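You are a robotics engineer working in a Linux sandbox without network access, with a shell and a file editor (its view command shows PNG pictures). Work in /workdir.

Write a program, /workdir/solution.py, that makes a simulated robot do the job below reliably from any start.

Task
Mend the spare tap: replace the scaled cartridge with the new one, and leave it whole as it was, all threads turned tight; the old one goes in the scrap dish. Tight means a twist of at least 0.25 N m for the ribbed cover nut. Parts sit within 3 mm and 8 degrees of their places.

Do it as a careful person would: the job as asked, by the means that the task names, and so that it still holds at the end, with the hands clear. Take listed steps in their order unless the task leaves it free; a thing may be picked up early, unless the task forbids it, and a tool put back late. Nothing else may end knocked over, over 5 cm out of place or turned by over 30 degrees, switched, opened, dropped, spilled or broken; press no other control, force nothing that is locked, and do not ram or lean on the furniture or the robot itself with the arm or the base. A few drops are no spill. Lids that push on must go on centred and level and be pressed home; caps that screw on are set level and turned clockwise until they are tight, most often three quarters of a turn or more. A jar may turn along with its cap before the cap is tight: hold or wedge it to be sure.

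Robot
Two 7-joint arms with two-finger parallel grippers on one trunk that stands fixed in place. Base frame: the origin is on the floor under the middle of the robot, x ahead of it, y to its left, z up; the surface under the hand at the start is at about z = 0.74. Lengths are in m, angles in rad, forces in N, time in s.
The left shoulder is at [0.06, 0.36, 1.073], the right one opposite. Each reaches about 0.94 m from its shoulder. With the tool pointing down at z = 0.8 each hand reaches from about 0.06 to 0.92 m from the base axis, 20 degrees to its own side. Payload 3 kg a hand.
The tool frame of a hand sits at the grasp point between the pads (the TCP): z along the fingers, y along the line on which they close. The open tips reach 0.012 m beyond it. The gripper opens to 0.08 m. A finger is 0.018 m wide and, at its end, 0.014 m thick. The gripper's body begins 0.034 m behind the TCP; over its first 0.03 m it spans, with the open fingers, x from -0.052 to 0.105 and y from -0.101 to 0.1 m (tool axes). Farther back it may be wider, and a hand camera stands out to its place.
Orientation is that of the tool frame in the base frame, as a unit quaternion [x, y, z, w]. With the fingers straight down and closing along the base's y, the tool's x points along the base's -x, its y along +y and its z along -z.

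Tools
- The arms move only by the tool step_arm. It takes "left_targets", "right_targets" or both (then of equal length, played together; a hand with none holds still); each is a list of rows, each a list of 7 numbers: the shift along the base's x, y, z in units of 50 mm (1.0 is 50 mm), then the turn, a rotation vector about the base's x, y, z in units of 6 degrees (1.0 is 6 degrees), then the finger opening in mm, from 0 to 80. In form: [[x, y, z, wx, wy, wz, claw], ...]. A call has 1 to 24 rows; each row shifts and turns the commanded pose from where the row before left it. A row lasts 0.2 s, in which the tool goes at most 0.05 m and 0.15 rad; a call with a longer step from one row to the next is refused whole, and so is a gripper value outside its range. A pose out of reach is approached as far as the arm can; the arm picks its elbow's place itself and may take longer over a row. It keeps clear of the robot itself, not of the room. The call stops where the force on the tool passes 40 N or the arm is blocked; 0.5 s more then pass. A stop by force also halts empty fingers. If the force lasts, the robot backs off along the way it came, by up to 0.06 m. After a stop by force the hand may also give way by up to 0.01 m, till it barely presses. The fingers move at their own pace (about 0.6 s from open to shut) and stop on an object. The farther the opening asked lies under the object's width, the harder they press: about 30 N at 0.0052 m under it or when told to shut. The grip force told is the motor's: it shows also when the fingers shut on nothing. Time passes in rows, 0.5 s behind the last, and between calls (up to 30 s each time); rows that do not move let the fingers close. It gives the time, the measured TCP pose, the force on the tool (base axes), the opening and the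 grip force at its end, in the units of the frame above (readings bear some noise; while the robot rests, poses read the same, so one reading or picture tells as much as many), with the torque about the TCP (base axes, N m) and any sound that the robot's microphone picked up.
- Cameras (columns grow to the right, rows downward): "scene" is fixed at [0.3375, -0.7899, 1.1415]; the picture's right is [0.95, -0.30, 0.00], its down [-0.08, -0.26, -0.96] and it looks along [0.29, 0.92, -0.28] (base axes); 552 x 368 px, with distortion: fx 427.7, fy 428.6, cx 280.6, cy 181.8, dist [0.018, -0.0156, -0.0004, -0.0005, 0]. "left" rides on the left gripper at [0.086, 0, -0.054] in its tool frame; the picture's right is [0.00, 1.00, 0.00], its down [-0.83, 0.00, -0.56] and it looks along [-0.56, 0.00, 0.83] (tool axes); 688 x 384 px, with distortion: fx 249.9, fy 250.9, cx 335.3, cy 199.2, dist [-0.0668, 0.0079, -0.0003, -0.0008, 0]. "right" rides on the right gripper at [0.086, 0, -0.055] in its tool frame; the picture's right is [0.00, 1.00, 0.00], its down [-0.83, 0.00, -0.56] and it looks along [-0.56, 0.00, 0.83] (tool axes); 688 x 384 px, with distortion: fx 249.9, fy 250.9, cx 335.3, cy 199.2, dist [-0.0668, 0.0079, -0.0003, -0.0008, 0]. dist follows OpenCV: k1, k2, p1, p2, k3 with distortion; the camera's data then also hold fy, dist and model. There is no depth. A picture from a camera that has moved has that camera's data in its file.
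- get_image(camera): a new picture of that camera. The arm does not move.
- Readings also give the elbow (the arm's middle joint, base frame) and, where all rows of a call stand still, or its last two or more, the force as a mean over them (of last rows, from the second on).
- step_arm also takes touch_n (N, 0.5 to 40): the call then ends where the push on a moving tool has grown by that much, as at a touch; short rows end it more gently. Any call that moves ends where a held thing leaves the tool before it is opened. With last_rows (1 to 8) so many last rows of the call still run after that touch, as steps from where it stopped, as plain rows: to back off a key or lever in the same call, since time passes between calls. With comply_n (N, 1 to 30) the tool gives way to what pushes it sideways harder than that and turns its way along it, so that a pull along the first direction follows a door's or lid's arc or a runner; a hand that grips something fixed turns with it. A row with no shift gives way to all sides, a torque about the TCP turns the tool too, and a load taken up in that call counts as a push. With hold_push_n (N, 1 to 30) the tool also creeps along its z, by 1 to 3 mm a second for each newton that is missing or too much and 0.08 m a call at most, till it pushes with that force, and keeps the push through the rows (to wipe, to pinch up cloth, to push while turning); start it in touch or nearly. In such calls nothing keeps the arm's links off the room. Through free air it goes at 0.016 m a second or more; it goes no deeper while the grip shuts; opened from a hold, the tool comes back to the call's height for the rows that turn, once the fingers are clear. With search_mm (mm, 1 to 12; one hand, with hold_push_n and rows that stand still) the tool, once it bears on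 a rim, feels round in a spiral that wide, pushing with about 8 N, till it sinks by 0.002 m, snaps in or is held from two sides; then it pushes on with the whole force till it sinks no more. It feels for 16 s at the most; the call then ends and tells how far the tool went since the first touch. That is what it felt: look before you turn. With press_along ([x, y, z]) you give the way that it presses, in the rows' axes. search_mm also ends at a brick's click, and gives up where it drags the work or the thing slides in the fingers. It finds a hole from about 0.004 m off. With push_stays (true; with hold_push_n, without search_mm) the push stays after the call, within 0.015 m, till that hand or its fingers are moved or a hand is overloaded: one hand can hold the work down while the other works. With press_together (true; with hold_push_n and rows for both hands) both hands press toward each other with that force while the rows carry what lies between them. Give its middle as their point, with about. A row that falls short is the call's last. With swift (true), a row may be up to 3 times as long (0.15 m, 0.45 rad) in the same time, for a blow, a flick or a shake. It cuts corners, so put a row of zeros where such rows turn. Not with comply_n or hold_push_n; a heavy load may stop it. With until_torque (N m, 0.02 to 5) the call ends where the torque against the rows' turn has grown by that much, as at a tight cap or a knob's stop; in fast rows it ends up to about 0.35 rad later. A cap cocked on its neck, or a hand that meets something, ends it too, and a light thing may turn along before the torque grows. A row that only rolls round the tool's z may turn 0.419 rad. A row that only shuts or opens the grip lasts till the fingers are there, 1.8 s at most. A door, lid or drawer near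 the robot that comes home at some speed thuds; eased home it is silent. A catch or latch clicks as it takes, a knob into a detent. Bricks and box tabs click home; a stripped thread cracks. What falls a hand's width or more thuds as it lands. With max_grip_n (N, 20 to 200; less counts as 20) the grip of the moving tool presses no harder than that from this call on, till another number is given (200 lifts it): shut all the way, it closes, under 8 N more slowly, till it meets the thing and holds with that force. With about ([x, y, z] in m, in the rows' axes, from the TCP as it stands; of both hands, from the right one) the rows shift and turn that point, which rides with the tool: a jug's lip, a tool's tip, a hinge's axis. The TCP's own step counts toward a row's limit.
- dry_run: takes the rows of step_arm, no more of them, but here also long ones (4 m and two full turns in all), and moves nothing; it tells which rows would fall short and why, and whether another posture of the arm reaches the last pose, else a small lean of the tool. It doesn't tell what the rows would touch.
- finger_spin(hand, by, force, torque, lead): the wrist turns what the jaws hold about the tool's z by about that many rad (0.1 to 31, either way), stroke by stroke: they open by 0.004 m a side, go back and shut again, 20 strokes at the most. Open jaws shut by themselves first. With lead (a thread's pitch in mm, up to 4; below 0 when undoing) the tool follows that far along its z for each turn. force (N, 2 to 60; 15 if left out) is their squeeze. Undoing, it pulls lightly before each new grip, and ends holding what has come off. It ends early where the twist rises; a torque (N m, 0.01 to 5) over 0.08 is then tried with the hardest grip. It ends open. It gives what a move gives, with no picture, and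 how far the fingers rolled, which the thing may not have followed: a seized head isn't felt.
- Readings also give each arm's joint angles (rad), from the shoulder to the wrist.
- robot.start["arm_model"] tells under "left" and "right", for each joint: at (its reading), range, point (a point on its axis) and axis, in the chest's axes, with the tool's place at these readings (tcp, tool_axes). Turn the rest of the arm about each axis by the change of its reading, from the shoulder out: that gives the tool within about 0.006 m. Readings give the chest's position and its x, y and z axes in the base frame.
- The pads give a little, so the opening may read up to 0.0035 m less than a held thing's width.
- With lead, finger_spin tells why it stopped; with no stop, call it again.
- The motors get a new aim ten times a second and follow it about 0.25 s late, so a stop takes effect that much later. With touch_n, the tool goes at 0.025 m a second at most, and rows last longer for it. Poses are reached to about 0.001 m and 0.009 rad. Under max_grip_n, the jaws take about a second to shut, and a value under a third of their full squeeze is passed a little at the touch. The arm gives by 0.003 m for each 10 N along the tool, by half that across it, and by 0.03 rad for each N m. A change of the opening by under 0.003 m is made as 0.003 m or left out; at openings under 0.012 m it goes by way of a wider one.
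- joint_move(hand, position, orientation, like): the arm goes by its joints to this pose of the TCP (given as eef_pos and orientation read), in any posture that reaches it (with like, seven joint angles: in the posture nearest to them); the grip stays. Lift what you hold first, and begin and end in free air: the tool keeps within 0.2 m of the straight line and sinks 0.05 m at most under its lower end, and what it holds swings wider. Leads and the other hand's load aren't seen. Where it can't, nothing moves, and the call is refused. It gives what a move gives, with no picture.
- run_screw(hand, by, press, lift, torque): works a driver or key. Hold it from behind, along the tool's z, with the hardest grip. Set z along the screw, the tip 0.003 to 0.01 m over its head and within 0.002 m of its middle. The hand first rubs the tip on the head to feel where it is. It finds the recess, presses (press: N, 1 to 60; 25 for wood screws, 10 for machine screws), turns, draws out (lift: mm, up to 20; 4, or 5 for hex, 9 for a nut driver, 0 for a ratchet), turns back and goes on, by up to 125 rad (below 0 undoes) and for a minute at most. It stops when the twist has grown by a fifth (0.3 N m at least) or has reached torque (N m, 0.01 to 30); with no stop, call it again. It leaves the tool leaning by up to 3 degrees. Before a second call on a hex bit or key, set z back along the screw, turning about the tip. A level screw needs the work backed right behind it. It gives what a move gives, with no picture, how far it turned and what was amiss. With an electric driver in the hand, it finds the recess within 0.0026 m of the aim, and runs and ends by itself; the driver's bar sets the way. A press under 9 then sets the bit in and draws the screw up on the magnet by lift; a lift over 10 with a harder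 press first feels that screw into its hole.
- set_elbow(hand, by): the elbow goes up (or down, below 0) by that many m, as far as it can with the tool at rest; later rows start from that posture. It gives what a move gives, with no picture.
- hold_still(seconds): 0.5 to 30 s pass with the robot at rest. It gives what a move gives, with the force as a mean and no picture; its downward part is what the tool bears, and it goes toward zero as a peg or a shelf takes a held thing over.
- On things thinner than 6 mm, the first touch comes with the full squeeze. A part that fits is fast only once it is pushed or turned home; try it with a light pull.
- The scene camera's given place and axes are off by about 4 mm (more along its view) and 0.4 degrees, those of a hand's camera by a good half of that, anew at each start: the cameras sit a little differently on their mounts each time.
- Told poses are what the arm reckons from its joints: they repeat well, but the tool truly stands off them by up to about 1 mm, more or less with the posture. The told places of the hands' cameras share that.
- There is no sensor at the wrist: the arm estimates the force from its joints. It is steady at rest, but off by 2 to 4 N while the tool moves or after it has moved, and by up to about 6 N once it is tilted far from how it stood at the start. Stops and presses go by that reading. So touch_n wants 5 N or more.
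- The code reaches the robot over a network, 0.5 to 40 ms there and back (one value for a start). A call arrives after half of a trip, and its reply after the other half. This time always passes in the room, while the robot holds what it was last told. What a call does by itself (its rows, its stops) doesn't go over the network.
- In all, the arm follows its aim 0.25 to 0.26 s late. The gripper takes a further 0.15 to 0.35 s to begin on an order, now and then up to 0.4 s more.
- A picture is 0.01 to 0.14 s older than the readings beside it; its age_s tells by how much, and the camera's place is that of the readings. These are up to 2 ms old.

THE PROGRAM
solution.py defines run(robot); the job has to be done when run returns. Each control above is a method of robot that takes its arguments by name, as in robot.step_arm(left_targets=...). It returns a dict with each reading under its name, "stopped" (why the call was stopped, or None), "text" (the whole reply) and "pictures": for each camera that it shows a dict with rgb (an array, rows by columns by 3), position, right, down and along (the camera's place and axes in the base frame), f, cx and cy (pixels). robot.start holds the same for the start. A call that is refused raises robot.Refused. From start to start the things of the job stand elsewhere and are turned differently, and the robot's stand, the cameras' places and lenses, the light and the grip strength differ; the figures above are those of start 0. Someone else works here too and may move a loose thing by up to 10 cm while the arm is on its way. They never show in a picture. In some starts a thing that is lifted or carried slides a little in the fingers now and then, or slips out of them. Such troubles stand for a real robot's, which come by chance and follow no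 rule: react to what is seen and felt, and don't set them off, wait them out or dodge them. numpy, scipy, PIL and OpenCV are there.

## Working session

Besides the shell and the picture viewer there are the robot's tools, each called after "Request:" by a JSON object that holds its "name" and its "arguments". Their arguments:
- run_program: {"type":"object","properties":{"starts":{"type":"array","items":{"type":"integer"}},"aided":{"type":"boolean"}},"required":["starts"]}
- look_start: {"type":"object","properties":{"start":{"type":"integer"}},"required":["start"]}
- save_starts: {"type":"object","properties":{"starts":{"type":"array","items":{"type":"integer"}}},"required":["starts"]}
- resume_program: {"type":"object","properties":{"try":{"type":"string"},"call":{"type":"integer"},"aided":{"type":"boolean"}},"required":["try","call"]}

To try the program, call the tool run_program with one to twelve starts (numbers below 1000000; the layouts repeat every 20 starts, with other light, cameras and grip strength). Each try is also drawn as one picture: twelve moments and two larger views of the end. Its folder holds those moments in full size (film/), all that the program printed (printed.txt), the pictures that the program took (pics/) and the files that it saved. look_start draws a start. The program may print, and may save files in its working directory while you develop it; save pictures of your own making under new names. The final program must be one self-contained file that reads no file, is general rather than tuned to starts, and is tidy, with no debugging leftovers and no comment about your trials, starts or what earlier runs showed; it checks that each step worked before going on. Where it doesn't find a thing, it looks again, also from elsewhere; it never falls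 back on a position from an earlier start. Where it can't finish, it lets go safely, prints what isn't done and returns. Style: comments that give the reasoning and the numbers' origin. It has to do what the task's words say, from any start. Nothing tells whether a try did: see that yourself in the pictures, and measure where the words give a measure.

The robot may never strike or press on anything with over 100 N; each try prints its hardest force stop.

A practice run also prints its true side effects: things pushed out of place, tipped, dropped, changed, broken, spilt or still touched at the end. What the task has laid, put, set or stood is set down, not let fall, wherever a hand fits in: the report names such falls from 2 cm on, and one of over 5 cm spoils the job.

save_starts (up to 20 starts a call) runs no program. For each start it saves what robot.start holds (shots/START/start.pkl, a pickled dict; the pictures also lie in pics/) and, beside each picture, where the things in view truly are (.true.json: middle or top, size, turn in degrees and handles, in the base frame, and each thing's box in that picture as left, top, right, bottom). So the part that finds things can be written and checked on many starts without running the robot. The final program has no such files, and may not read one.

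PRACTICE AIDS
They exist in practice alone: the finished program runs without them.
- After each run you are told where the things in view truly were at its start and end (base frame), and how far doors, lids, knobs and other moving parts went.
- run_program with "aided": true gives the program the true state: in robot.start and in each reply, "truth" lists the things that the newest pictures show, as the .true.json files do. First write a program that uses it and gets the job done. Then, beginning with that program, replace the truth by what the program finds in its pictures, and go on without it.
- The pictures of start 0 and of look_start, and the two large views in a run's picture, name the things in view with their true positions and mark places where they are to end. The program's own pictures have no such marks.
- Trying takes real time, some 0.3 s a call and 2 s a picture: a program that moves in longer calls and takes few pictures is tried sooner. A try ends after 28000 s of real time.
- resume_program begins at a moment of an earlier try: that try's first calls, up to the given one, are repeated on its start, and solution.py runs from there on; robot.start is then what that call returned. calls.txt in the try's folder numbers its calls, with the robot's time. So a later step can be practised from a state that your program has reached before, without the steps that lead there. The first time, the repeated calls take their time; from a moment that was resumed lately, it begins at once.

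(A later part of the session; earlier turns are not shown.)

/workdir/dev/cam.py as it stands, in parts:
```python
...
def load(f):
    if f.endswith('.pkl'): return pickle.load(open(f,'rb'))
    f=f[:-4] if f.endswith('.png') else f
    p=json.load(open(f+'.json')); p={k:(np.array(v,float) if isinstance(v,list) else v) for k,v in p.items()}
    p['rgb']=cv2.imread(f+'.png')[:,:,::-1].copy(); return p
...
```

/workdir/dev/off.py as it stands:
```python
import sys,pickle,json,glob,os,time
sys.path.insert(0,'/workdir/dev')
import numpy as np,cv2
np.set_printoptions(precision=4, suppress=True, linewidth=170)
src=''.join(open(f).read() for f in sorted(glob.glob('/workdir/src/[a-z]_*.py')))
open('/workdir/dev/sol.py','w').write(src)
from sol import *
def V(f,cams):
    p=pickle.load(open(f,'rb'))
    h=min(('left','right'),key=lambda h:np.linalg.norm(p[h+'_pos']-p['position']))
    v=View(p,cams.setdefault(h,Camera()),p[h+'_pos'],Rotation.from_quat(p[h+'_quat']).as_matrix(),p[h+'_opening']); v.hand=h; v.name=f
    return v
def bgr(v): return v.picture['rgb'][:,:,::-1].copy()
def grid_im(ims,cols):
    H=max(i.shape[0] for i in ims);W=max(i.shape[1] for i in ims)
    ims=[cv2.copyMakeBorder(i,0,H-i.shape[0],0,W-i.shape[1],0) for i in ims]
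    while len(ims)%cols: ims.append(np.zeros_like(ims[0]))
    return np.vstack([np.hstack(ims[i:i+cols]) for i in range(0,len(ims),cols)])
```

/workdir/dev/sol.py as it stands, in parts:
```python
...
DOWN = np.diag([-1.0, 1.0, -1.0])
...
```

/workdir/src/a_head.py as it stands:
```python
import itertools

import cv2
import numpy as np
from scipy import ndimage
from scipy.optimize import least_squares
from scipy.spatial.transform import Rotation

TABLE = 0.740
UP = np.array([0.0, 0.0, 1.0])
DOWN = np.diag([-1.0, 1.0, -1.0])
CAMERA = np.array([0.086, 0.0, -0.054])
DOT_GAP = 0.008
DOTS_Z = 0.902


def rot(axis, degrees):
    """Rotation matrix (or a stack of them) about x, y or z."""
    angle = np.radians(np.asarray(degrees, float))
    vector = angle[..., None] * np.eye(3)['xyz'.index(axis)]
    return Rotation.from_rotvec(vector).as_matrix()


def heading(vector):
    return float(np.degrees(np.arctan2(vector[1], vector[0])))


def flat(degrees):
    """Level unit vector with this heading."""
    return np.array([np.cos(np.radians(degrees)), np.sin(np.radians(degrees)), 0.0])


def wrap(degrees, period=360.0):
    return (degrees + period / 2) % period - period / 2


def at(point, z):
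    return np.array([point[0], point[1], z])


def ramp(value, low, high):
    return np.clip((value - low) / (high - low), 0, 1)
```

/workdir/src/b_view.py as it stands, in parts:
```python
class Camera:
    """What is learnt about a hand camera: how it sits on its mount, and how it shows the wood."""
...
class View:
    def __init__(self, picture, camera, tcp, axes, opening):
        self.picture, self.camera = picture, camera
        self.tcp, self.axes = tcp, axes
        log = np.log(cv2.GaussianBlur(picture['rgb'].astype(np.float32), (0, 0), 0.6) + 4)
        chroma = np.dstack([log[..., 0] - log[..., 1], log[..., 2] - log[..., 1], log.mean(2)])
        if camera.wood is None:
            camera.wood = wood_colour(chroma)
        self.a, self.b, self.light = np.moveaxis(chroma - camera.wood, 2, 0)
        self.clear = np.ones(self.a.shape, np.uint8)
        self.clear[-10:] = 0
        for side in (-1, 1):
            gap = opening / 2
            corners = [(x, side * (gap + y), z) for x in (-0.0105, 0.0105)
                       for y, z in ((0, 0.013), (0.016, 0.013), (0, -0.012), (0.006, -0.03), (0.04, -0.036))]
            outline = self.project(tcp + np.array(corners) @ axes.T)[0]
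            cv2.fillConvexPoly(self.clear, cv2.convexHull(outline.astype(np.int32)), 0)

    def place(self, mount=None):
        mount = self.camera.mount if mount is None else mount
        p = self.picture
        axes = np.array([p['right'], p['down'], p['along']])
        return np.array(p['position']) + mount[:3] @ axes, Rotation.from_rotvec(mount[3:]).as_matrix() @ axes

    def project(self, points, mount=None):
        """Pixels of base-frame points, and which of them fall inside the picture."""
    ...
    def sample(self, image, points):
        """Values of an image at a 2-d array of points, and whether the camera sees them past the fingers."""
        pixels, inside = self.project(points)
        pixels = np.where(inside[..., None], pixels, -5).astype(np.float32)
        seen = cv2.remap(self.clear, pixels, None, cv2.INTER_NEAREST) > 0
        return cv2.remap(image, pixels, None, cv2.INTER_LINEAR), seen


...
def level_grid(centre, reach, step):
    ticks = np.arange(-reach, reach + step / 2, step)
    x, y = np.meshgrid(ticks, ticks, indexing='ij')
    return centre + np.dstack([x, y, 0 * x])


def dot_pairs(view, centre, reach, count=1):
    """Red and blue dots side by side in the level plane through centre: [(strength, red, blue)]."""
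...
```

```bash
cd /workdir; python - <<'E'
s=open('src/b_view.py').read()
s=s.replace('''    def place(self, mount=None):''','''    @functools.cached_property
    def evidence(self):
        """For each of COLOURS: +1 where the picture shows it, -1 where it speaks against it."""
        a, b = self.a, self.b
        wood = (1 - ramp(abs(b), 0.10, 0.24)) * (1 - ramp(abs(a), 0.10, 0.25))
        blue, red = ramp(b - a, 0.7, 1.3), ramp(a, 0.28, 0.55)
        pale = ramp(b, 0.08, 0.28) * (1 - blue) * (1 - red)
        size = int(0.06 * self.picture['f'] / max(self.place()[0][2] - TABLE, 0.1)) | 1
        wide = cv2.morphologyEx(np.maximum(pale, blue), cv2.MORPH_OPEN, np.ones((size, size), np.uint8))
        dark = cv2.morphologyEx(self.light, cv2.MORPH_BLACKHAT, np.ones((size, size), np.uint8))
        brass = ramp(-b, 0.10, 0.28)
        brown = ramp(a + 0.25 * dark, 0.15, 0.32) * (1 - ramp(a, 0.4, 0.6)) * (1 - pale)
        beige = ramp(b, 0.04, 0.14) * (1 - blue) * (1 - red)
        layers = dict(wood=2 * wood - 1, blue=2 * blue - 1, red=red - wood, pale=2 * pale - 1,
                      chrome=np.minimum(2 * pale - 1, 1 - wide), brass=2 * brass - 1, brown=2 * brown - 1,
                      beige=np.minimum(2 * beige - 1, 1 - wide), dull=np.minimum(2 * pale - 1, 1 - wide))
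        return np.array([layers[name] * self.clear for name in COLOURS], np.float32)

    def shows(self, colour):
        return self.evidence[COLOURS.index(colour)]

    def place(self, mount=None):''')
open('src/b_view.py','w').write(s)
s=open('src/a_head.py').read()
s=s.replace('import itertools','import functools\nimport itertools').replace("DOT_GAP =","COLOURS = ('wood', 'blue', 'red', 'pale', 'chrome', 'dull', 'brass', 'brown', 'beige')\nDOT_GAP =").replace('0.902','0.9036')
open('src/a_head.py','w').write(s)
E
cat > src/c_model.py <<'E'


def lathe(profile, step):
    """Samples (point, normal, area, colour) of a turned shape; profile: (radius, height, colour up to here) in mm."""
    samples = []
    for (r0, z0, _), (r1, z1, colour) in zip(profile, profile[1:]):
        length = np.hypot(r1 - r0, z1 - z0)
        rings = max(1, round(length / step))
        for share in (np.arange(rings) + 0.5) / rings if colour else ():
            r, z = r0 + share * (r1 - r0), z0 + share * (z1 - z0)
            count = max(6, round(2 * np.pi * r / step))
            for angle in (np.arange(count) + share * rings / 2) * 360 / count:
                out = flat(angle)
                samples.append((r * out + z * UP, ((z1 - z0) * out - (r1 - r0) * UP) / length,
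                                2 * np.pi * r / count * length / rings, colour))
    return samples


def brick(middle, size, colour, step, pitch=0.0):
    """Samples of a box (mm) whose x axis rises by pitch degrees."""
    samples, turn = [], rot('y', -pitch)
    for axis, sign in itertools.product(range(3), (-1, 1)):
        counts = [1 if k == axis else max(2, round(size[k] / step)) for k in range(3)]
        for cell in itertools.product(*map(range, counts)):
            point = ((np.array(cell) + 0.5) / counts - 0.5) * size
            point[axis] = sign * size[axis] / 2
            samples.append((middle + turn @ point, sign * turn[:, axis],
                            np.prod(size) / size[axis] / np.prod(counts), colour))
    return samples


class Pose:
    def __init__(self, axes, origin):
        self.axes, self.origin = np.array(axes, float), np.array(origin, float)

    def __matmul__(self, other):
        if isinstance(other, Pose):
            return Pose(self.axes @ other.axes, self @ other.origin)
        return np.asarray(other) @ self.axes.T + self.origin

    def inverse(self):
        return Pose(self.axes.T, -self.origin @ self.axes)

    def shifted(self, shift):
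        return Pose(self.axes, self.origin + shift)

    @property
    def lean(self):
        return float(np.degrees(np.arccos(np.clip(self.axes[2, 2], -1, 1))))

    @property
    def yaw(self):
        return heading(self.axes[:, 0])


class Model:
    def __init__(self, samples, middle, colour, rests, cores=()):
        points, normals, areas, colours = zip(*samples)
        self.points, self.normals = np.float32(points) / 1000, np.float32(normals)
        self.areas = np.float32(areas)
        self.colours = np.array([COLOURS.index(c) for c in colours])
        self.middle, self.colour, self.rests = np.array(middle) / 1000, colour, rests
        self.cores = np.array(cores, float).reshape(-1, 3) / 1000

    def match(self, views, axes, origins, every=1):
        """How well a stack of poses explains the views: per pose and sample, the evidence and its weight."""
        points, normals, colours = self.points[::every], self.normals[::every], self.colours[::every]
        axes, origins = np.float32(axes), np.float32(origins)
        world = points @ axes.transpose(0, 2, 1) + origins[:, None]
        up = axes[:, 2, :]
        mirror = colours == COLOURS.index('chrome')
        gained = weights = 0
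        for view in views:
            eye = np.float32(view.place()[0])
            sight = np.einsum('pji,pj->pi', axes, eye - origins)[:, None] - points
            distance = np.sqrt(np.einsum('psi,psi->ps', sight, sight))
            sight /= distance[..., None]
            facing = np.einsum('psi,si->ps', sight, normals)
            weight = self.areas[::every] * every * np.maximum(facing, 0) * (distance.mean() / distance) ** 2
            if mirror.any():
                rise = 2 * facing * (up @ normals.T) - np.einsum('psi,pi->ps', sight, up)
                weight *= np.where(mirror, ramp(rise, -0.05, 0.25), 1)
            for core in self.cores:
                weight *= ~passes_through(points, sight, *core)
            pixels, inside = view.project(world)
            pixels = np.where(inside[..., None], pixels, 1).astype(np.float32)
            weight *= inside * (cv2.remap(view.clear, pixels, None, cv2.INTER_NEAREST) > 0)
            pixels[..., 1] += colours * view.a.shape[0]
            layers = view.evidence.reshape(-1, view.a.shape[1])
            gained = gained + weight * cv2.remap(layers, pixels, None, cv2.INTER_LINEAR)
            weights = weights + weight
        return gained / len(views), weights / len(views)

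    def fit(self, views, pose, spread, frame=np.eye(3), rounds=9, every=1, stiffness=0.0):
        """Cross-entropy search round pose; spread: three shifts (mm) and turns (degrees) along frame's axes."""
        random = np.random.default_rng(0)
        spread = np.array(spread, float)
        mean, width = np.zeros(6), spread.copy()

        def poses(steps):
            axes = Rotation.from_rotvec(np.radians(steps[:, 3:]) @ frame.T).as_matrix() @ pose.axes
            return axes, pose @ self.middle + steps[:, :3] @ frame.T / 1000 - axes @ self.middle

        for _ in range(rounds):
            steps = mean + width * random.standard_normal((16 * np.count_nonzero(spread), 6))
            steps[0] = mean
            score = self.match(views, *poses(steps), every)[0].sum(1)
            score -= stiffness * ((steps / np.maximum(spread, 1e-9)) ** 2).sum(1)
            best = steps[np.argsort(-score)[:len(steps) // 6]]
            width = 0.3 * width + 0.7 * np.sqrt(best.var(0) + 0.5 * (best.mean(0) - mean) ** 2)
            mean = best.mean(0)
        axes, origins = poses(mean[None])
        return self.rate(views, Pose(axes[0], origins[0]))

    def rate(self, views, pose):
        """Notes on pose the area that it explains (mm2) and the share of each colour that agrees (-1 to 1)."""
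        gained, weights = (x[0] for x in self.match(views, pose.axes[None], pose.origin[None]))
        pose.explains = float(gained.sum())
        pose.agrees = float(gained.sum() / max(weights.sum(), 1e-6))
        pose.shares = {COLOURS[c]: round(float(gained[self.colours == c].sum()
                                               / max(weights[self.colours == c].sum(), 5)), 2)
                       for c in np.unique(self.colours)}
        return pose

    def resting(self, views, place, floor):
        """The best pose of the part at rest near place, for each way that it can lie; the likeliest first."""
        found = []
        for turn, height, headings in self.rests:
            shifts = level_grid(np.zeros(3), 0.012, 0.006).reshape(-1, 3)
            axes = np.repeat(rot('z', np.arange(headings) * 360 / headings) @ turn, len(shifts), 0)
            origins = at(place, floor + height / 1000) + np.tile(shifts, (headings, 1)) - axes @ self.middle
            best = self.match(views, axes, origins, 5)[0].sum(1).argmax()
            swing = 200 / headings if headings > 1 else 0
            found.append(self.fit(views, Pose(axes[best], origins[best]), (5, 5, 0, 0, 0, swing), rounds=6, every=3))
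        return sorted(found, key=lambda pose: -pose.explains)


def passes_through(points, sight, radius, low, high):
    """Whether rays from points along sight enter an upright cylinder round the z axis."""
    across = np.maximum(sight[..., 0] ** 2 + sight[..., 1] ** 2, 1e-9)
    nearest = -(points[:, 0] * sight[..., 0] + points[:, 1] * sight[..., 1]) / across
    half = np.sqrt(np.maximum(nearest ** 2 - (points[:, 0] ** 2 + points[:, 1] ** 2 - radius ** 2) / across, 0))
    climb = np.where(abs(sight[..., 2]) < 1e-6, 1e-6, sight[..., 2])
    first, second = (low - points[:, 2]) / climb, (high - points[:, 2]) / climb
    enters = np.maximum(np.maximum(nearest - half, np.minimum(first, second)), 0)
    return np.minimum(nearest + half, np.maximum(first, second)) - enters > 0.0005


def cartridge_model(body, collar):
    profile = [(0, 0, None), (17.5, 0, None), (17.5, 3, None), (17.5, 37, body), (16.5, 38, body), (12, 38, body),
               (12, 49, collar), (5, 49, collar)]
    samples = lathe(profile, 2.2) + brick((0, 0, 59), (9, 9, 20), 'brass', 1.8)
    return Model(samples, (0, 0, 25), body, [(np.eye(3), 25, 1), (rot('y', 90), 17.5, 12)],
                 cores=[(17.4, 0, 37.5), (11.9, 37, 48.9), (4.4, 48, 68.9)])


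def dish_model():
    samples = [((x, y, 22), UP, 12.25, 'red') for x in np.arange(-52.5, 53, 3.5) for y in np.arange(-40.25, 41, 3.5)
               if np.hypot(max(abs(x) - 43, 0), max(abs(y) - 30.5, 0)) < 11]
    return Model(samples, (0, 0, 11), 'red', [(np.eye(3), 11, 18)])


NEW, OLD, DISH = cartridge_model('blue', 'pale'), cartridge_model('brown', 'beige'), dish_model()
NUT = Model(lathe([(0, 0, None), (25.5, 0, 'dull'), (25.5, 22, 'chrome'), (23, 29, 'chrome'), (12.5, 29, 'dull'),
                   (0, 29, 'wood')], 2.0),
            (0, 0, 14.5), 'dull', [(np.eye(3), 14.5, 1), (rot('y', 90), 25.5, 12), (rot('y', 180), 14.5, 1)])
HANDLE = Model(lathe([(0, 0, None), (22, 0, 'chrome'), (22, 29, 'chrome'), (20, 31, 'chrome'), (10, 33.6, 'chrome'),
                      (0, 34.4, 'chrome')], 2.5) + brick((60, 0, 35), (83, 21, 8), 'chrome', 2.5, 10),
               (15, 0, 24), 'dull', [(np.eye(3), 24, 24)])


def key_heading(views, pose, turns):
    """Scores turns of the new cartridge about its axis by the blue that its key lug adds to the body's outline."""
    lug = np.array([(x, y, z) for x in (0.0187, 0.0199) for y in (-0.0017, 0, 0.0017)
                    for z in np.linspace(0.014, 0.031, 6)])
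    scores = np.zeros(len(turns))
    for view, (k, turn) in itertools.product(views, enumerate(turns)):
        points = lug @ rot('z', turn).T
        sight = pose.inverse() @ view.place()[0] - points
        sight = (sight / np.linalg.norm(sight, axis=1)[:, None])[None]
        proud = ~(passes_through(points, sight, 0.0181, 0, 0.038) | passes_through(points, -sight, 0.0181, 0, 0.038))
        blue, seen = view.sample(view.shows('blue'), (pose @ points)[None])
        scores[k] += (blue * seen * proud).sum() / len(lug)
    return scores


def likely_places(views, model, count):
    """Peaks of the part's main colour that the views agree on, 2 cm above the bench."""
    step = 0.005
    grid = level_grid(np.array([0.5, 0.0, TABLE + 0.02]), 0.5, step)
    layers = []
    for view in views:
        value, seen = view.sample(np.maximum(view.shows(model.colour), 0), grid)
        layers.append(np.ma.masked_array(cv2.GaussianBlur(value, (0, 0), 0.012 / step), ~seen))
    layers = np.ma.array(layers)
    value = (np.ma.median(layers, 0) + layers.min(0)).filled(0) / 2 * (layers.count(0) >= min(2, len(views)))
    peaks = np.argwhere((value == ndimage.maximum_filter(value, 7)) & (value > 0.08))
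    return sorted((grid[tuple(p)] for p in peaks), key=lambda p: 0)[:count] if False else \
        [grid[tuple(p)] for p in sorted(peaks, key=lambda p: -value[tuple(p)])][:count]
E
cat >> dev/off.py <<'E'
def calib(views,guess,cam):
    obs=[]
    for v in views:
        q=dot_pairs(v,guess,0.02)
        if q: obs.append((v,v.project(np.array(q[0][1:]))[0]))
    def res(x):
        d=flat(x[3])*DOT_GAP/2; P=np.array([x[:3]+d,x[:3]-d]); m=x[4:]
        return np.r_[np.concatenate([(v.project(P,m)[0]-uv).ravel() for v,uv in obs])/0.5,m[:3]/0.002,m[3:]/0.005,(x[2]-DOTS_Z)/0.0005]
    s=least_squares(res,np.r_[guess,90,np.zeros(6)],loss='soft_l1',x_scale=np.r_[[1e-3]*3,1,[1e-3]*3,[3e-3]*3])
    cam.mount=s.x[4:]; return s.x
def overlay(v,model,pose,r=45,size=220):
    g,w=model.match([v],pose.axes[None],pose.origin[None])
    c=v.project((pose@model.middle)[None])[0][0]; k=size/(2*r)
    M=np.float32([[k,0,size/2-k*c[0]],[0,k,size/2-k*c[1]]])
    im=cv2.warpAffine(bgr(v),M,(size,size),flags=cv2.INTER_CUBIC); im2=im.copy()
    uv=v.project(pose@model.points)[0]
    for q,gg,ww in zip(uv,g[0],w[0]):
        if ww>0.02:
            x,y=(q-c)*k+size/2; cv2.circle(im2,(int(x),int(y)),1,(0,255,0) if gg>0 else (0,0,255),-1)
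    return np.vstack([im,im2])
E
cat > dev/t7.py <<'E'
from off import *
ims=[]
for s in (20,21,23,24,25,26,27,28,29):
    T=pickle.load(open(f'runs/010_start{s}/truth.pkl','rb')); c=np.array(T['ribbed cover nut']['centre']); cams={}
    S=[V(f'runs/010_start{s}/s{i}.pkl',cams) for i in (2,6,0,1,3,4,5,7)]
    D=[V(f'runs/010_start{s}/d{i}.pkl',cams) for i in range(8)]
    calib(D,at(c,DOTS_Z),D[0].camera)
    for m,n in ((NEW,'new cartridge'),(DISH,'scrap dish')):
        t=time.time(); P=likely_places(S,m,14); tc=np.array(T[n].get('centre') or T[n]['top'])
        R=[m.resting(S,p,TABLE)[0] for p in P]
        R=sorted(zip(R,range(99)),key=lambda r:-r[0].agrees)
        print(s,n[:3],len(P),'%.1fs'%(time.time()-t),' | '.join(('*' if np.linalg.norm((r@m.middle-tc)[:2])<0.02 else '')+f'#{i} {r.agrees:.2f} {list(r.shares.values())} L{r.lean:.0f}' for r,i in R[:3]))
        if m is DISH: print('      ',((R[0][0].origin-tc)[:2]*1000).round(1),round(wrap(R[0][0].yaw-T[n]['yaw'],180)))
    C=[V(f,cams) for f in sorted(glob.glob(f'runs/010_start{s}/c?.pkl'))]
    tc=np.array(T['new cartridge']['centre']); ky=T['new cartridge']['yaw']-90; ax=tc-0.0015*flat(ky)
    p=NEW.resting(C,tc+0.005,TABLE)[0]; p=NEW.fit(C,p,(2,2,0,0,0,0))
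    turns=np.arange(0,360,5); k=key_heading(C,p,turns); 
    print('    close',((p.origin-ax)[:2]*1000).round(1),p.shares,'key err',wrap(turns[k.argmax()]-ky),k.max().round(2),'others',k[abs(wrap(turns-ky))>45].max().round(2))
    p=Pose(rot('z',turns[k.argmax()]),p.origin)
    ims.append(overlay(C[-1],NEW,p,35,200))
cv2.imwrite('v/a.png',grid_im(ims,9))
E
python dev/t7.py
```

```text
20 new 11 3.0s *#7 0.20 [0.02, 0.78, -0.04] L0 | #2 0.15 [0.28, 0.04, -1.0] L90 | #0 0.15 [0.3, -0.06, -1.0] L90
20 scr 2 0.2s *#0 0.81 [0.81] L0 | #1 -0.27 [-0.27] L0
       [-10.6   4.1] 2
    close [-1.5 -2. ] {'blue': 0.06, 'pale': 0.88, 'brass': -0.01} key err 164.0 0.0 others 0.0
21 new 5 1.3s #0 0.12 [0.18, 0.59, -1.0] L90 | #3 0.11 [0.17, 0.44, -1.0] L90 | *#2 0.10 [-0.09, 0.72, -0.18] L0
21 scr 7 0.5s *#0 0.93 [0.93] L0 | #1 0.48 [0.48] L0 | #4 0.46 [0.46] L0
       [-0.6 -4.4] 0
    close [-1.8  0.2] {'blue': 0.24, 'pale': 0.87, 'brass': 0.17} key err -2.0 -0.32 others -0.33
23 new 7 1.7s *#6 0.21 [-0.04, 0.81, -0.0] L0 | #2 0.00 [0.05, 0.51, -1.0] L90 | #1 -0.02 [0.04, 0.39, -0.99] L90
23 scr 2 0.2s *#0 0.94 [0.94] L0 | #1 -0.27 [-0.27] L0
       [-1.3  4.6] 0
    close [-0.8  0.6] {'blue': 0.32, 'pale': 0.84, 'brass': 0.16} key err 3.0 -0.19 others -0.33
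24 new 7 1.7s *#2 0.16 [-0.07, 0.73, 0.07] L0 | #0 0.12 [0.28, -0.8, -1.0] L90 | #3 -0.04 [0.03, 0.38, -1.0] L90
24 scr 2 0.2s *#0 0.96 [0.96] L0 | #1 -0.30 [-0.3] L0
       [0.  1.6] 1
    close [ 0.7 -0.5] {'blue': 0.06, 'pale': 0.76, 'brass': 0.1} key err 5.0 -0.09 others -0.33
25 new 10 2.4s *#6 0.11 [-0.14, 0.73, -0.04] L0 | #7 0.10 [0.18, 0.54, -1.0] L90 | #2 0.10 [0.18, 0.56, -1.0] L90
25 scr 3 0.2s *#1 0.89 [0.89] L0 | *#0 0.87 [0.87] L0 | #2 -0.23 [-0.23] L0
       [4.  4.5] -1
    close [ 0.2 -0. ] {'blue': 0.17, 'pale': 0.81, 'brass': 0.09} key err -1.0 0.19 others -0.33
26 new 5 1.2s #3 0.14 [0.21, 0.47, -1.0] L90 | #0 0.10 [0.16, 0.58, -1.0] L90 | *#2 0.08 [-0.15, 0.7, 0.0] L0
26 scr 7 0.5s *#0 0.88 [0.88] L0 | #2 0.48 [0.48] L0 | #1 0.47 [0.47] L0
       [2.2 0.7] -3
    close [-0.9  1.6] {'blue': 0.05, 'pale': 0.88, 'brass': 0.07} key err -6.0 -0.16 others -0.33
27 new 8 1.9s *#6 0.22 [-0.03, 0.86, -0.1] L0 | #3 0.03 [0.07, 0.53, -1.0] L90 | #2 -0.03 [0.02, 0.51, -1.0] L90
27 scr 2 0.1s *#0 0.83 [0.83] L0 | #1 -0.27 [-0.27] L0
       [-8.3  4.7] 1
    close [-1.5  0.3] {'blue': 0.31, 'pale': 0.88, 'brass': 0.15} key err -1.0 0.63 others -0.33
28 new 7 1.7s #0 0.25 [0.42, -0.45, -1.0] L90 | *#4 0.16 [-0.1, 0.77, -0.14] L0 | #2 0.10 [0.25, -0.07, -1.0] L90
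28 scr 5 0.3s *#0 0.84 [0.84] L0 | #1 0.44 [0.44] L0 | #2 0.43 [0.43] L0
       [ 5.3 -3.6] -1
    close [-0.1 -1.1] {'blue': 0.26, 'pale': 0.88, 'brass': 0.03} key err 0.0 -0.04 others -0.14
29 new 5 1.2s *#4 0.14 [-0.18, 0.79, -0.07] L0 | #0 0.14 [0.2, 0.56, -1.0] L90 | #2 0.13 [0.2, 0.43, -1.0] L90
29 scr 8 0.5s *#0 0.88 [0.88] L0 | *#1 0.88 [0.88] L0 | #2 0.47 [0.47] L0
       [3.6 0.5] -1
    close [-0.7 -0.5] {'blue': 0.01, 'pale': 0.81, 'brass': 0.02} key err 0.0 -0.04 others -0.14
```

View /workdir/v/a.png

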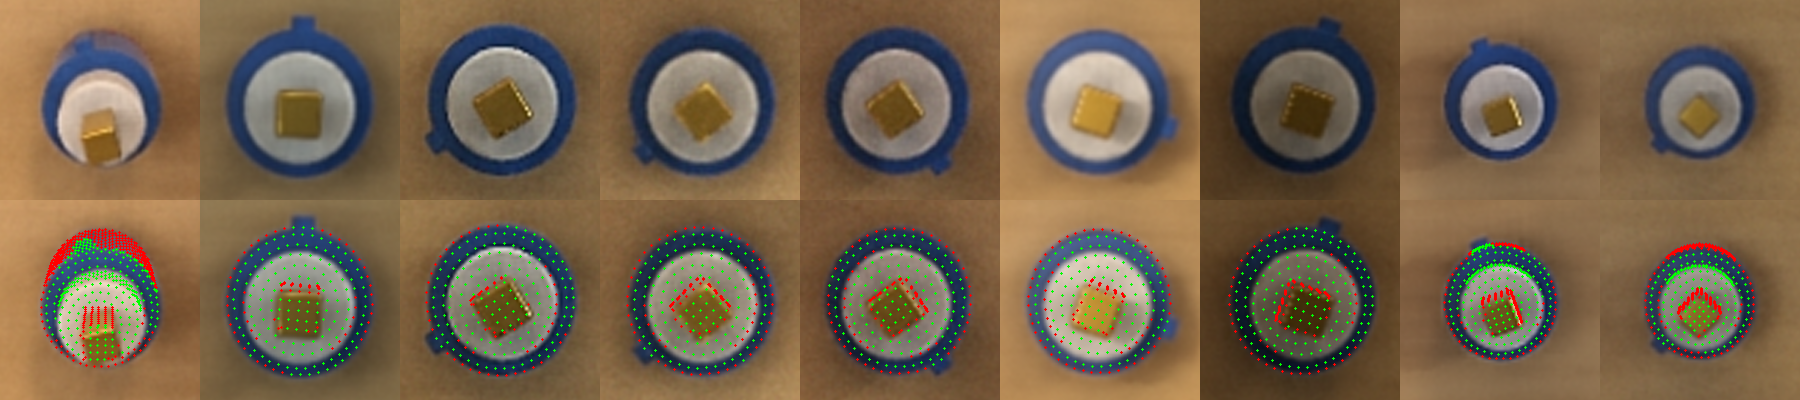

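```bash
cd /workdir; python - <<'E'
s=open('src/b_view.py').read()
s=s.replace("blue=2 * blue - 1, red","blue=blue - wood - 0.3 * red, red")
s=s.replace("ramp(b - a, 0.7, 1.3)","ramp(b - a, 0.65, 1.15)")
open('src/b_view.py','w').write(s)
s=open('src/c_model.py').read()
a=s.index("        pose.agrees = float"); b=s.index("        return pose\n",a)
s=s[:a]+'''        pose.shares = {COLOURS[c]: round(float(gained[self.colours == c].sum() / weights[self.colours == c].sum()), 2)
                       for c in np.unique(self.colours) if weights[self.colours == c].sum() > 10}
        pose.agrees = float(np.mean(list(pose.shares.values()) or [-1]))
'''+s[b:]
a=s.index("def key_heading"); b=s.index("def likely_places")
s=s[:a]+'''def key_scores(views, pose, turns):
    """For turns of the new cartridge about its axis: how much a lug there stands out of the body's outline."""
    lug = np.array([(x, y, z) for x in (0.0187, 0.0199) for y in (-0.0015, 0, 0.0015)
                    for z in np.linspace(0.015, 0.031, 6)])
    scores = np.zeros(len(turns))
    for view, (k, turn) in itertools.product(views, enumerate(turns)):
        points = lug @ rot('z', turn).T
        sight = pose.inverse() @ view.place()[0] - points
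        sight = (sight / np.linalg.norm(sight, axis=1)[:, None])[None]
        proud = ~(passes_through(points, sight, 0.0181, 0, 0.038) | passes_through(points, -sight, 0.0181, 0, 0.038))
        beside = np.array([points @ rot('z', side).T for side in (0, -20, 20)])
        blue, seen = view.sample(np.clip(view.b - view.a, 0, 1.5), pose @ beside)
        scores[k] += ((blue[0] - blue[1:].max(0)) * seen.all(0) * proud).sum() / len(lug)
    return scores


'''+s[b:]
s=s.replace('''    return sorted((grid[tuple(p)] for p in peaks), key=lambda p: 0)[:count] if False else \\
        [grid''','''    return [grid''')
open('src/c_model.py','w').write(s)
E
sed -i 's/key_heading/key_scores/; s/for m,n in ((NEW,.new cartridge.),(DISH,.scrap dish.))/for m,n in ((NEW,"new cartridge"),)/' dev/t7.py; python dev/t7.py
```

```text
20 new 13 3.5s *#2 0.43 [0.56, 0.77, -0.03] L0 | #1 0.07 [0.5, 0.7, -1.0] L90 | #12 0.04 [0.21, 0.92, -1.0] L0
    close [-1.3 -2. ] {'blue': 0.58, 'pale': 0.88, 'brass': -0.01} key err 129.0 0.0 others 0.0
21 new 6 1.5s *#4 0.33 [0.45, 0.71, -0.18] L0 | #2 0.03 [0.3, 0.79, -1.0] L0 | #5 -0.01 [0.23, 0.74, -1.0] L0
    close [-1.7  0.1] {'blue': 0.67, 'pale': 0.87, 'brass': 0.17} key err -2.0 1.46 others 0.0
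23 new 12 2.9s *#7 0.45 [0.55, 0.81, -0.0] L0 | #11 0.04 [0.13, 0.98, -1.0] L0 | #6 0.03 [0.33, 0.77, -1.0] L90
    close [-0.6  0.9] {'blue': 0.71, 'pale': 0.84, 'brass': 0.18} key err -2.0 0.51 others 0.02
24 new 8 1.9s *#2 0.44 [0.52, 0.72, 0.07] L0 | #7 0.20 [0.36, 0.93, -0.7] L0 | #6 0.02 [0.28, 0.77, -1.0] L90
    close [ 1.  -0.7] {'blue': 0.6, 'pale': 0.77, 'brass': 0.1} key err 0.0 0.44 others 0.01
25 new 9 2.2s *#6 0.39 [0.48, 0.72, -0.04] L0 | #2 0.04 [0.49, 0.63, -1.0] L90 | #5 0.03 [0.55, 0.55, -1.0] L90
    close [ 0.5 -0.1] {'blue': 0.64, 'pale': 0.81, 'brass': 0.1} key err -1.0 0.51 others -0.0
26 new 7 1.6s *#2 0.37 [0.41, 0.69, -0.0] L0 | #4 0.05 [0.23, 0.91, -1.0] L90 | #3 0.02 [0.28, 0.78, -1.0] L0
    close [-0.9  1.6] {'blue': 0.6, 'pale': 0.87, 'brass': 0.07} key err -1.0 0.72 others -0.0
27 new 12 2.9s *#7 0.43 [0.55, 0.84, -0.1] L0 | #11 0.06 [0.17, 1.0, -0.99] L90 | #1 0.05 [0.41, 0.75, -1.0] L90
    close [-1.5  0.4] {'blue': 0.71, 'pale': 0.87, 'brass': 0.15} key err -1.0 1.68 others 0.0
28 new 10 2.4s *#5 0.38 [0.51, 0.76, -0.14] L0 | #8 0.15 [0.32, 0.76, -0.63] L0 | #6 0.08 [0.29, 0.95, -1.0] L90
    close [-0.1 -1.1] {'blue': 0.68, 'pale': 0.87, 'brass': 0.03} key err 0.0 0.87 others 0.0
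29 new 6 1.5s *#4 0.40 [0.48, 0.78, -0.07] L0 | #3 0.06 [0.24, 0.95, -1.0] L90 | #2 0.02 [0.31, 0.74, -1.0] L0
    close [-0.2 -0.5] {'blue': 0.58, 'pale': 0.83, 'brass': 0.02} key err 0.0 0.15 others 0.0
```

```bash
cd /workdir; cat > src/d_map.py <<'E'

CELL = 0.01


def carve(views):
    """What stands on the bench: the points (1 cm apart) that no view looks through onto bare wood."""
    xs, ys, zs = np.arange(0.1, 1.0, CELL), np.arange(-0.6, 0.6, CELL), np.arange(TABLE + 0.003, 1.03, CELL)
    cells = np.stack(np.meshgrid(xs, ys, zs, indexing='ij'), -1)
    free, looks = np.zeros(cells.shape[:3], bool), np.zeros(cells.shape[:3], int)
    for view in views:
        wood = cv2.erode((view.shows('wood') > 0).astype(np.float32), np.ones((5, 5), np.uint8))
        value, seen = view.sample(wood, cells.reshape(len(xs) * len(ys), -1, 3))
        free |= (value > 0.5).reshape(free.shape)
        looks += seen.reshape(free.shape)
    patches, _ = ndimage.label(ndimage.binary_opening(free[..., 0], iterations=2))
    bare = patches == np.bincount(patches.ravel())[1:].argmax() + 1
    bench = np.zeros(bare.shape, np.uint8)
    corners = cv2.boxPoints(cv2.minAreaRect(np.argwhere(bare)[:, ::-1].astype(np.float32)))
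    cv2.fillConvexPoly(bench, np.round(corners).astype(np.int32), 1)
    bench = ndimage.binary_erosion(bench, iterations=2)
    solid = ~free & (looks >= 2) & bench[..., None]
    lumps, _ = ndimage.label(solid)
    solid &= np.isin(lumps, lumps[..., 0])
    skin = solid & ~ndimage.binary_erosion(solid)
    return cells[skin], cells[..., 0, :][bench]
E
cat > dev/t8.py <<'E'
from off import *
ims=[]
for s in (20,21,23,24,25,26,27,28,29):
    T=pickle.load(open(f'runs/010_start{s}/truth.pkl','rb')); c=np.array(T['ribbed cover nut']['centre']); cams={}
    S=[V(f'runs/010_start{s}/s{i}.pkl',cams) for i in (2,6,0,1,3,4,5,7)]
    t=time.time(); P,B=carve(S); print(len(P),time.time()-t)
    H=np.zeros((90,120)); ij=lambda P:(np.round((P[:,0]-0.1)/CELL).astype(int),np.round((P[:,1]+0.6)/CELL).astype(int))
    H[ij(B)]=0.02; np.maximum.at(H,ij(P),P[:,2]-TABLE+0.03)
    im=cv2.resize(cv2.applyColorMap(np.uint8(np.clip(H/0.33,0,1)*255),cv2.COLORMAP_TURBO),None,fx=5,fy=5,interpolation=0)
    for k in ('ribbed cover nut','new cartridge'):
        c=T[k]['centre']; cv2.circle(im,(int((c[1]+0.605)*500),int((c[0]-0.095)*500)),52 if 'nut' in k else 9,(255,255,255),1)
    ims.append(im)
cv2.imwrite('v/a.png',grid_im(ims,3))
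E
python dev/t8.py
```

```text
20018 0.279421329498291
16509 0.16609787940979004
19987 0.1593332290649414
17300 0.15794587135314941
16383 0.15593695640563965
17112 0.1484665870666504
21377 0.14703059196472168
17182 0.15352129936218262
17032 0.15650272369384766
```

View /workdir/v/a.png

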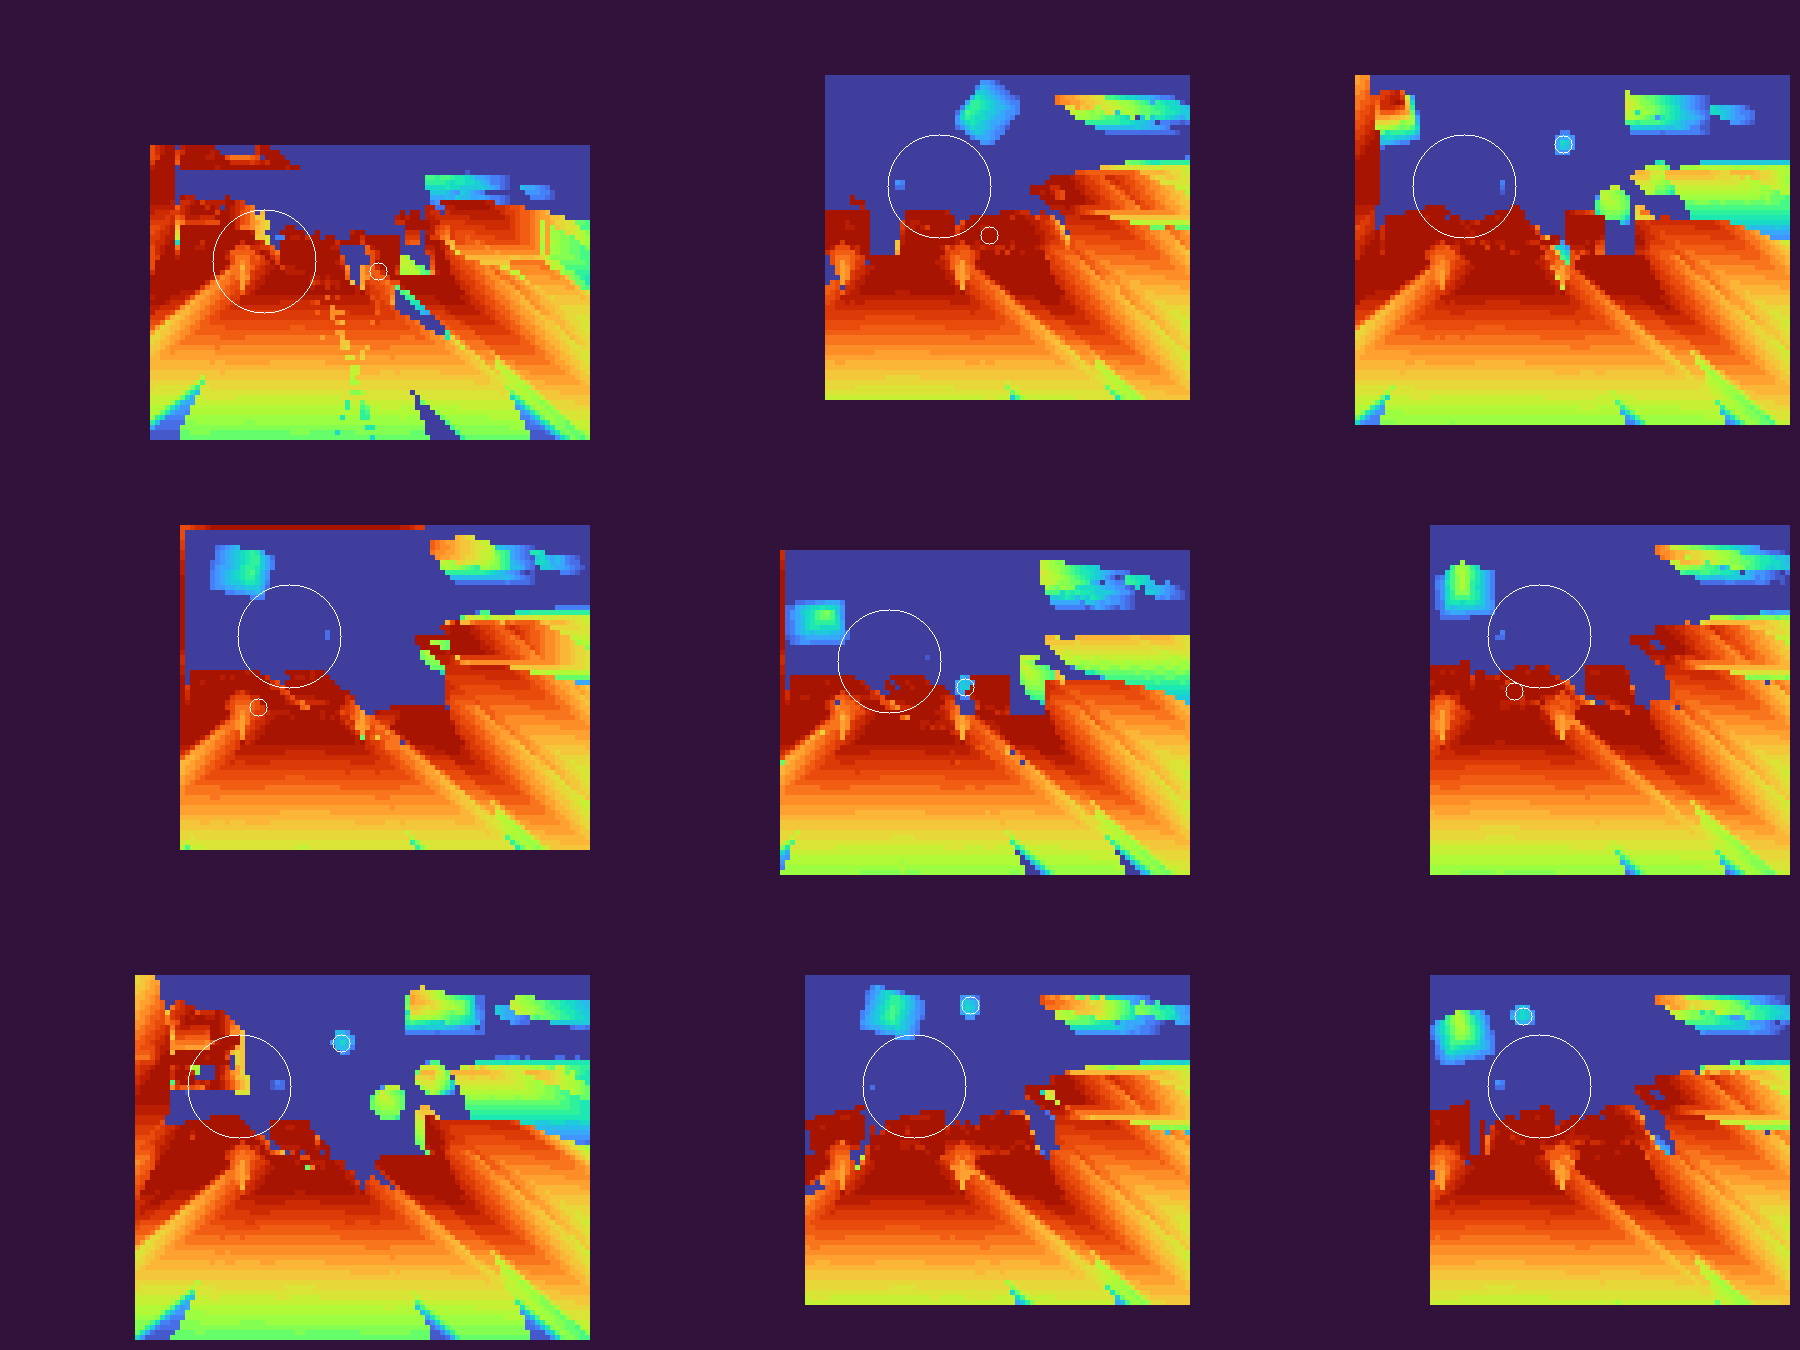

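```bash
cd /workdir; cat > src/d_map.py <<'E'


CELL = 0.01


def carve(views):
    """What stands on the bench (points 1 cm apart) and the bench's own cells."""
    xs, ys, zs = np.arange(0.1, 1.0, CELL), np.arange(-0.6, 0.6, CELL), np.arange(TABLE + 0.003, 1.02, CELL)
    cells = np.stack(np.meshgrid(xs, ys, zs, indexing='ij'), -1)
    free, looks = np.zeros(cells.shape[:3], bool), np.zeros(cells.shape[:3], int)
    for view in views:
        wood = cv2.erode((view.shows('wood') > 0).astype(np.float32), np.ones((5, 5), np.uint8))
        value, seen = view.sample(wood, cells.reshape(len(xs) * len(ys), -1, 3))
        free |= (value > 0.5).reshape(free.shape)
        looks += seen.reshape(free.shape)
    patches, _ = ndimage.label(ndimage.binary_opening(free[..., 0], iterations=2))
    bare = patches == np.bincount(patches.ravel())[1:].argmax() + 1
    bench = np.zeros(bare.shape, np.uint8)
    corners = cv2.boxPoints(cv2.minAreaRect(np.argwhere(bare)[:, ::-1].astype(np.float32)))
    cv2.fillConvexPoly(bench, np.round(corners).astype(np.int32), 1)
    bench = ndimage.binary_erosion(bench, iterations=2)
    solid = np.logical_and.accumulate(~free & (looks >= 1) & bench[..., None], axis=2)
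    skin = solid & ~ndimage.binary_erosion(solid)
    return cells[skin], cells[..., 0, :][bench]


def outline(samples):
    return np.array([sample[0] for sample in samples]) / 1000


TAP_BODY = outline(brick((0, 0, 15), (100, 120, 30), 'wood', 7) + brick((0, 0, 3), (24, 162, 6), 'wood', 6)
                   + lathe([(27, 30, None), (24, 115, 'wood'), (0, 115, 'wood')], 7)
                   + brick((0, 88, 70), (24, 130, 36), 'wood', 6) + brick((0, 135, 56), (22, 22, 16), 'wood', 6))
DISH_WALLS = outline(brick((0, 0, 11), (108, 83, 22), 'red', 5))
DISH_WALLS = DISH_WALLS[(abs(DISH_WALLS[:, 0]) > 0.053) | (abs(DISH_WALLS[:, 1]) > 0.041)]

BODY = np.array([[(-21, -102, -110), (21, 102, -34)],
                 [(-53, -18, -80), (-20, 18, -43)],
                 [(72, -18, -82), (96, 18, -47)],
                 [(90, -18, -82), (107, 18, -58)],
                 [(20, -8, -97), (80, 8, -65)],
                 [(-45, -90, -160), (45, 45, -108)],
                 [(-70, -70, -300), (70, 70, -150)]]) / 1000


def clearance(pose, opening, obstacles, load=None):
    """The least gap between the hand (with what it carries) and the bench or the obstacles, up to 4 cm."""
    gap = opening / 2
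    finger = np.array([[(-0.0095, gap, -0.012), (0.0095, gap + 0.014, 0.012)],
                       [(-0.013, gap + 0.002, -0.034), (0.013, gap + 0.028, -0.012)]])
    boxes = np.concatenate([finger, finger * (1, -1, 1), BODY] + ([] if load is None else [[load]]))
    middles, halves = boxes.mean(1), abs(boxes[:, 1] - boxes[:, 0]) / 2
    gaps = (pose @ middles)[:, 2] - halves @ abs(pose.axes[2]) - TABLE + 0.004
    local = pose.inverse() @ obstacles
    local = local[(abs(local[:, :2]) < 0.15).all(1) & (local[:, 2] < 0.11)]
    if len(local):
        outside = abs(local[:, None] - middles) - halves
        gaps = np.minimum(gaps, (np.linalg.norm(np.maximum(outside, 0), axis=2) + np.minimum(outside.max(2), 0)).min(0))
    gaps[:4] += 0.005
    return min(float(gaps.min()), 0.04)
E
cat > src/e_arm.py <<'E'


class Slipped(Exception):
    """The part has left the fingers."""


class Blocked(Exception):
    """The hand met something or didn't get where it was sent."""


class GiveUp(Exception):
    """The job can't be finished."""


def stance(point, yaw, tilt=0.0):
    """A hand pose as five numbers: the TCP, the heading, and the lean about the closing line (above 0: camera up)."""
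    return np.array([*point, yaw, tilt], float)


def tool(where):
    return Pose(rot('z', where[3]) @ rot('y', where[4]) @ DOWN, where[:3])


def raised(where, by):
    return where + (0, 0, by, 0, 0)


def drawn_back(where, by):
    return where - (*(by * tool(where).axes[:, 2]), 0, 0)


def between(start, goal, step, turn):
    """Stances from after start up to goal, at most step metres and turn degrees apart."""
    change = goal - start
    count = int(np.ceil(max(np.linalg.norm(change[:3]) / step, np.hypot(*change[3:]) / turn, 1e-6)))
    return [start + change * (k + 1) / count for k in range(count)]


class Arm:
    def __init__(self, robot, name, readings):
        self.robot, self.name, self.readings = robot, name, readings
        self.side = 1 if name == 'left' else -1
        self.shoulder = np.array([0.06, 0.36 * self.side, 1.073])
        self.camera = Camera()
        self.claw = min(self.opening * 1000, 80)
        self.width = None
        self.aim = self.pose

    def reading(self, name):
        return self.readings[f'{self.name}_{name}']

    @property
    def pose(self):
        return Pose(Rotation.from_quat(self.reading('orientation')).as_matrix(), self.reading('eef_pos'))

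    @property
    def opening(self):
        return self.reading('opening')

    @property
    def height(self):
        return self.reading('eef_pos')[2]

    def as_stance(self, pose, near):
        yaw = near + wrap(heading(pose.axes[:, 1]) - 90 - near)
        lean = rot('z', -yaw) @ pose.axes @ DOWN
        return stance(pose.origin, yaw, np.degrees(np.arctan2(lean[0, 2], lean[2, 2])))

    @property
    def here(self):
        wrist = self.side * np.degrees(self.reading('joint angles')[6])
        return self.as_stance(self.pose, heading(self.pose.origin - self.shoulder) + wrist)

    def easy_yaw(self, point):
        """The heading at which the last joint is in the middle of its range."""
        return heading(point[:3] - self.shoulder) - 45 * self.side

    def stance_for(self, pose):
        return self.as_stance(pose, self.easy_yaw(pose.origin))

    def strain(self, where):
        """Below 1 where the arm should reach this stance; the lower, the easier."""
        wrist = drawn_back(where, 0.207)[:3] - self.shoulder
        return max(abs(where[3] - self.easy_yaw(where)) / 150, (np.linalg.norm(wrist) - 0.5) / 0.3,
                   (0.5 - np.linalg.norm(wrist)) / 0.27)

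    def rows(self, start, stances):
        rows = []
        for pose in map(tool, stances):
            turn = Rotation.from_matrix(pose.axes @ start.axes.T).as_rotvec(degrees=True)
            rows.append([float(x) for x in (*(pose.origin - start.origin) / 0.05, *turn / 6, self.claw)])
            start = pose
        return rows

    def reaches(self, waypoints):
        waypoints = [self.here, *waypoints]
        stances = [s for a, b in zip(waypoints, waypoints[1:]) for s in between(a, b, 0.3, 80)]
        try:
            reply = self.robot.dry_run(**{f'{self.name}_targets': self.rows(self.pose, stances)})
        except self.robot.Refused:
            return False
        return 'fall short' not in reply['text']

    def note(self, reply):
        self.readings.update(reply)
        if self.width and self.opening < self.width - 0.004:
            self.width = None
            raise Slipped()
        return reply

    def play(self, rows, **options):
        """Runs rows; tells why they were stopped, or None."""
        for first in range(0, len(rows), 24):
            reply = self.note(self.robot.step_arm(**{f'{self.name}_targets': rows[first:first + 24]}, **options))
            if reply['stopped']:
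                self.aim = self.pose
                return reply['stopped']
        return None

    def move(self, *waypoints, step=0.04, pressing=False, **options):
        """Goes through waypoints. In free air the way starts from the measured pose, so errors don't add up;
        while pressing it starts from the last aim, so the push is kept."""
        start = self.aim if pressing else self.pose
        last, stances = self.as_stance(start, self.here[3]), []
        for waypoint in waypoints:
            stances += between(last, waypoint, step, 7.5) + [waypoint] * (waypoint is not waypoints[-1])
            last = waypoint
        self.aim = tool(last)
        return self.play(self.rows(start, stances), **options)

    def go(self, *waypoints, **options):
        if self.move(*waypoints, **options) or np.linalg.norm(self.pose.origin - waypoints[-1][:3]) > 0.01:
            raise Blocked()

    def settle(self, where, **options):
        """Goes there and trims what the arm is off, to half a millimetre."""
        self.go(where, **options)
        for _ in range(3):
            off = self.here - where
            if np.linalg.norm(off[:3]) < 0.0005 and np.hypot(*off[3:]) < 0.5:
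                break
            self.go(where)

    def lower(self, where, push=6.0):
        """Goes slowly towards where; tells whether it was stopped by a touch."""
        return bool(self.move(where, step=0.004, touch_n=push))

    def stand(self, count=1, **options):
        return self.play([[0.0] * 6 + [self.claw]] * count, **options)

    def open(self, millimetres):
        self.claw, self.width = float(min(millimetres, 80)), None
        self.stand()

    def grip(self, width):
        """Shuts the fingers; tells whether they hold something of this width (the pads give up to 3.5 mm)."""
        self.claw = 0.0
        self.stand()
        self.width = self.opening if -0.004 < self.opening - width < 0.0025 else None
        return self.width is not None

    def look(self):
        reply = self.note(self.robot.get_image(camera=self.name))
        return View(reply['pictures'][self.name], self.camera, self.pose, self.opening, self.width is not None)
E
python - <<'E'
s=open('src/b_view.py').read()
s=s.replace("def __init__(self, picture, camera, tcp, axes, opening):","def __init__(self, picture, camera, hand, opening, holding=False):")
s=s.replace("self.tcp, self.axes = tcp, axes","self.hand, self.holding = hand, holding")
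s=s.replace("self.project(tcp + np.array(corners) @ axes.T)","self.project(hand @ corners)")
s=s.replace("np.ones((size, size), np.uint8))\n        dark","np.ones((size, size), np.uint8))\n        wide *= not self.holding\n        dark")
open('src/b_view.py','w').write(s)
s=open('dev/off.py').read()
s=s.replace("p[h+'_pos'],Rotation.from_quat(p[h+'_quat']).as_matrix(),p[h+'_opening'])","Pose(Rotation.from_quat(p[h+'_quat']).as_matrix(),p[h+'_pos']),p[h+'_opening'],p.get('holding',False))").replace("v.hand=h","v.side=h")
open('dev/off.py','w').write(s)
E
```

```text
(no output)
```

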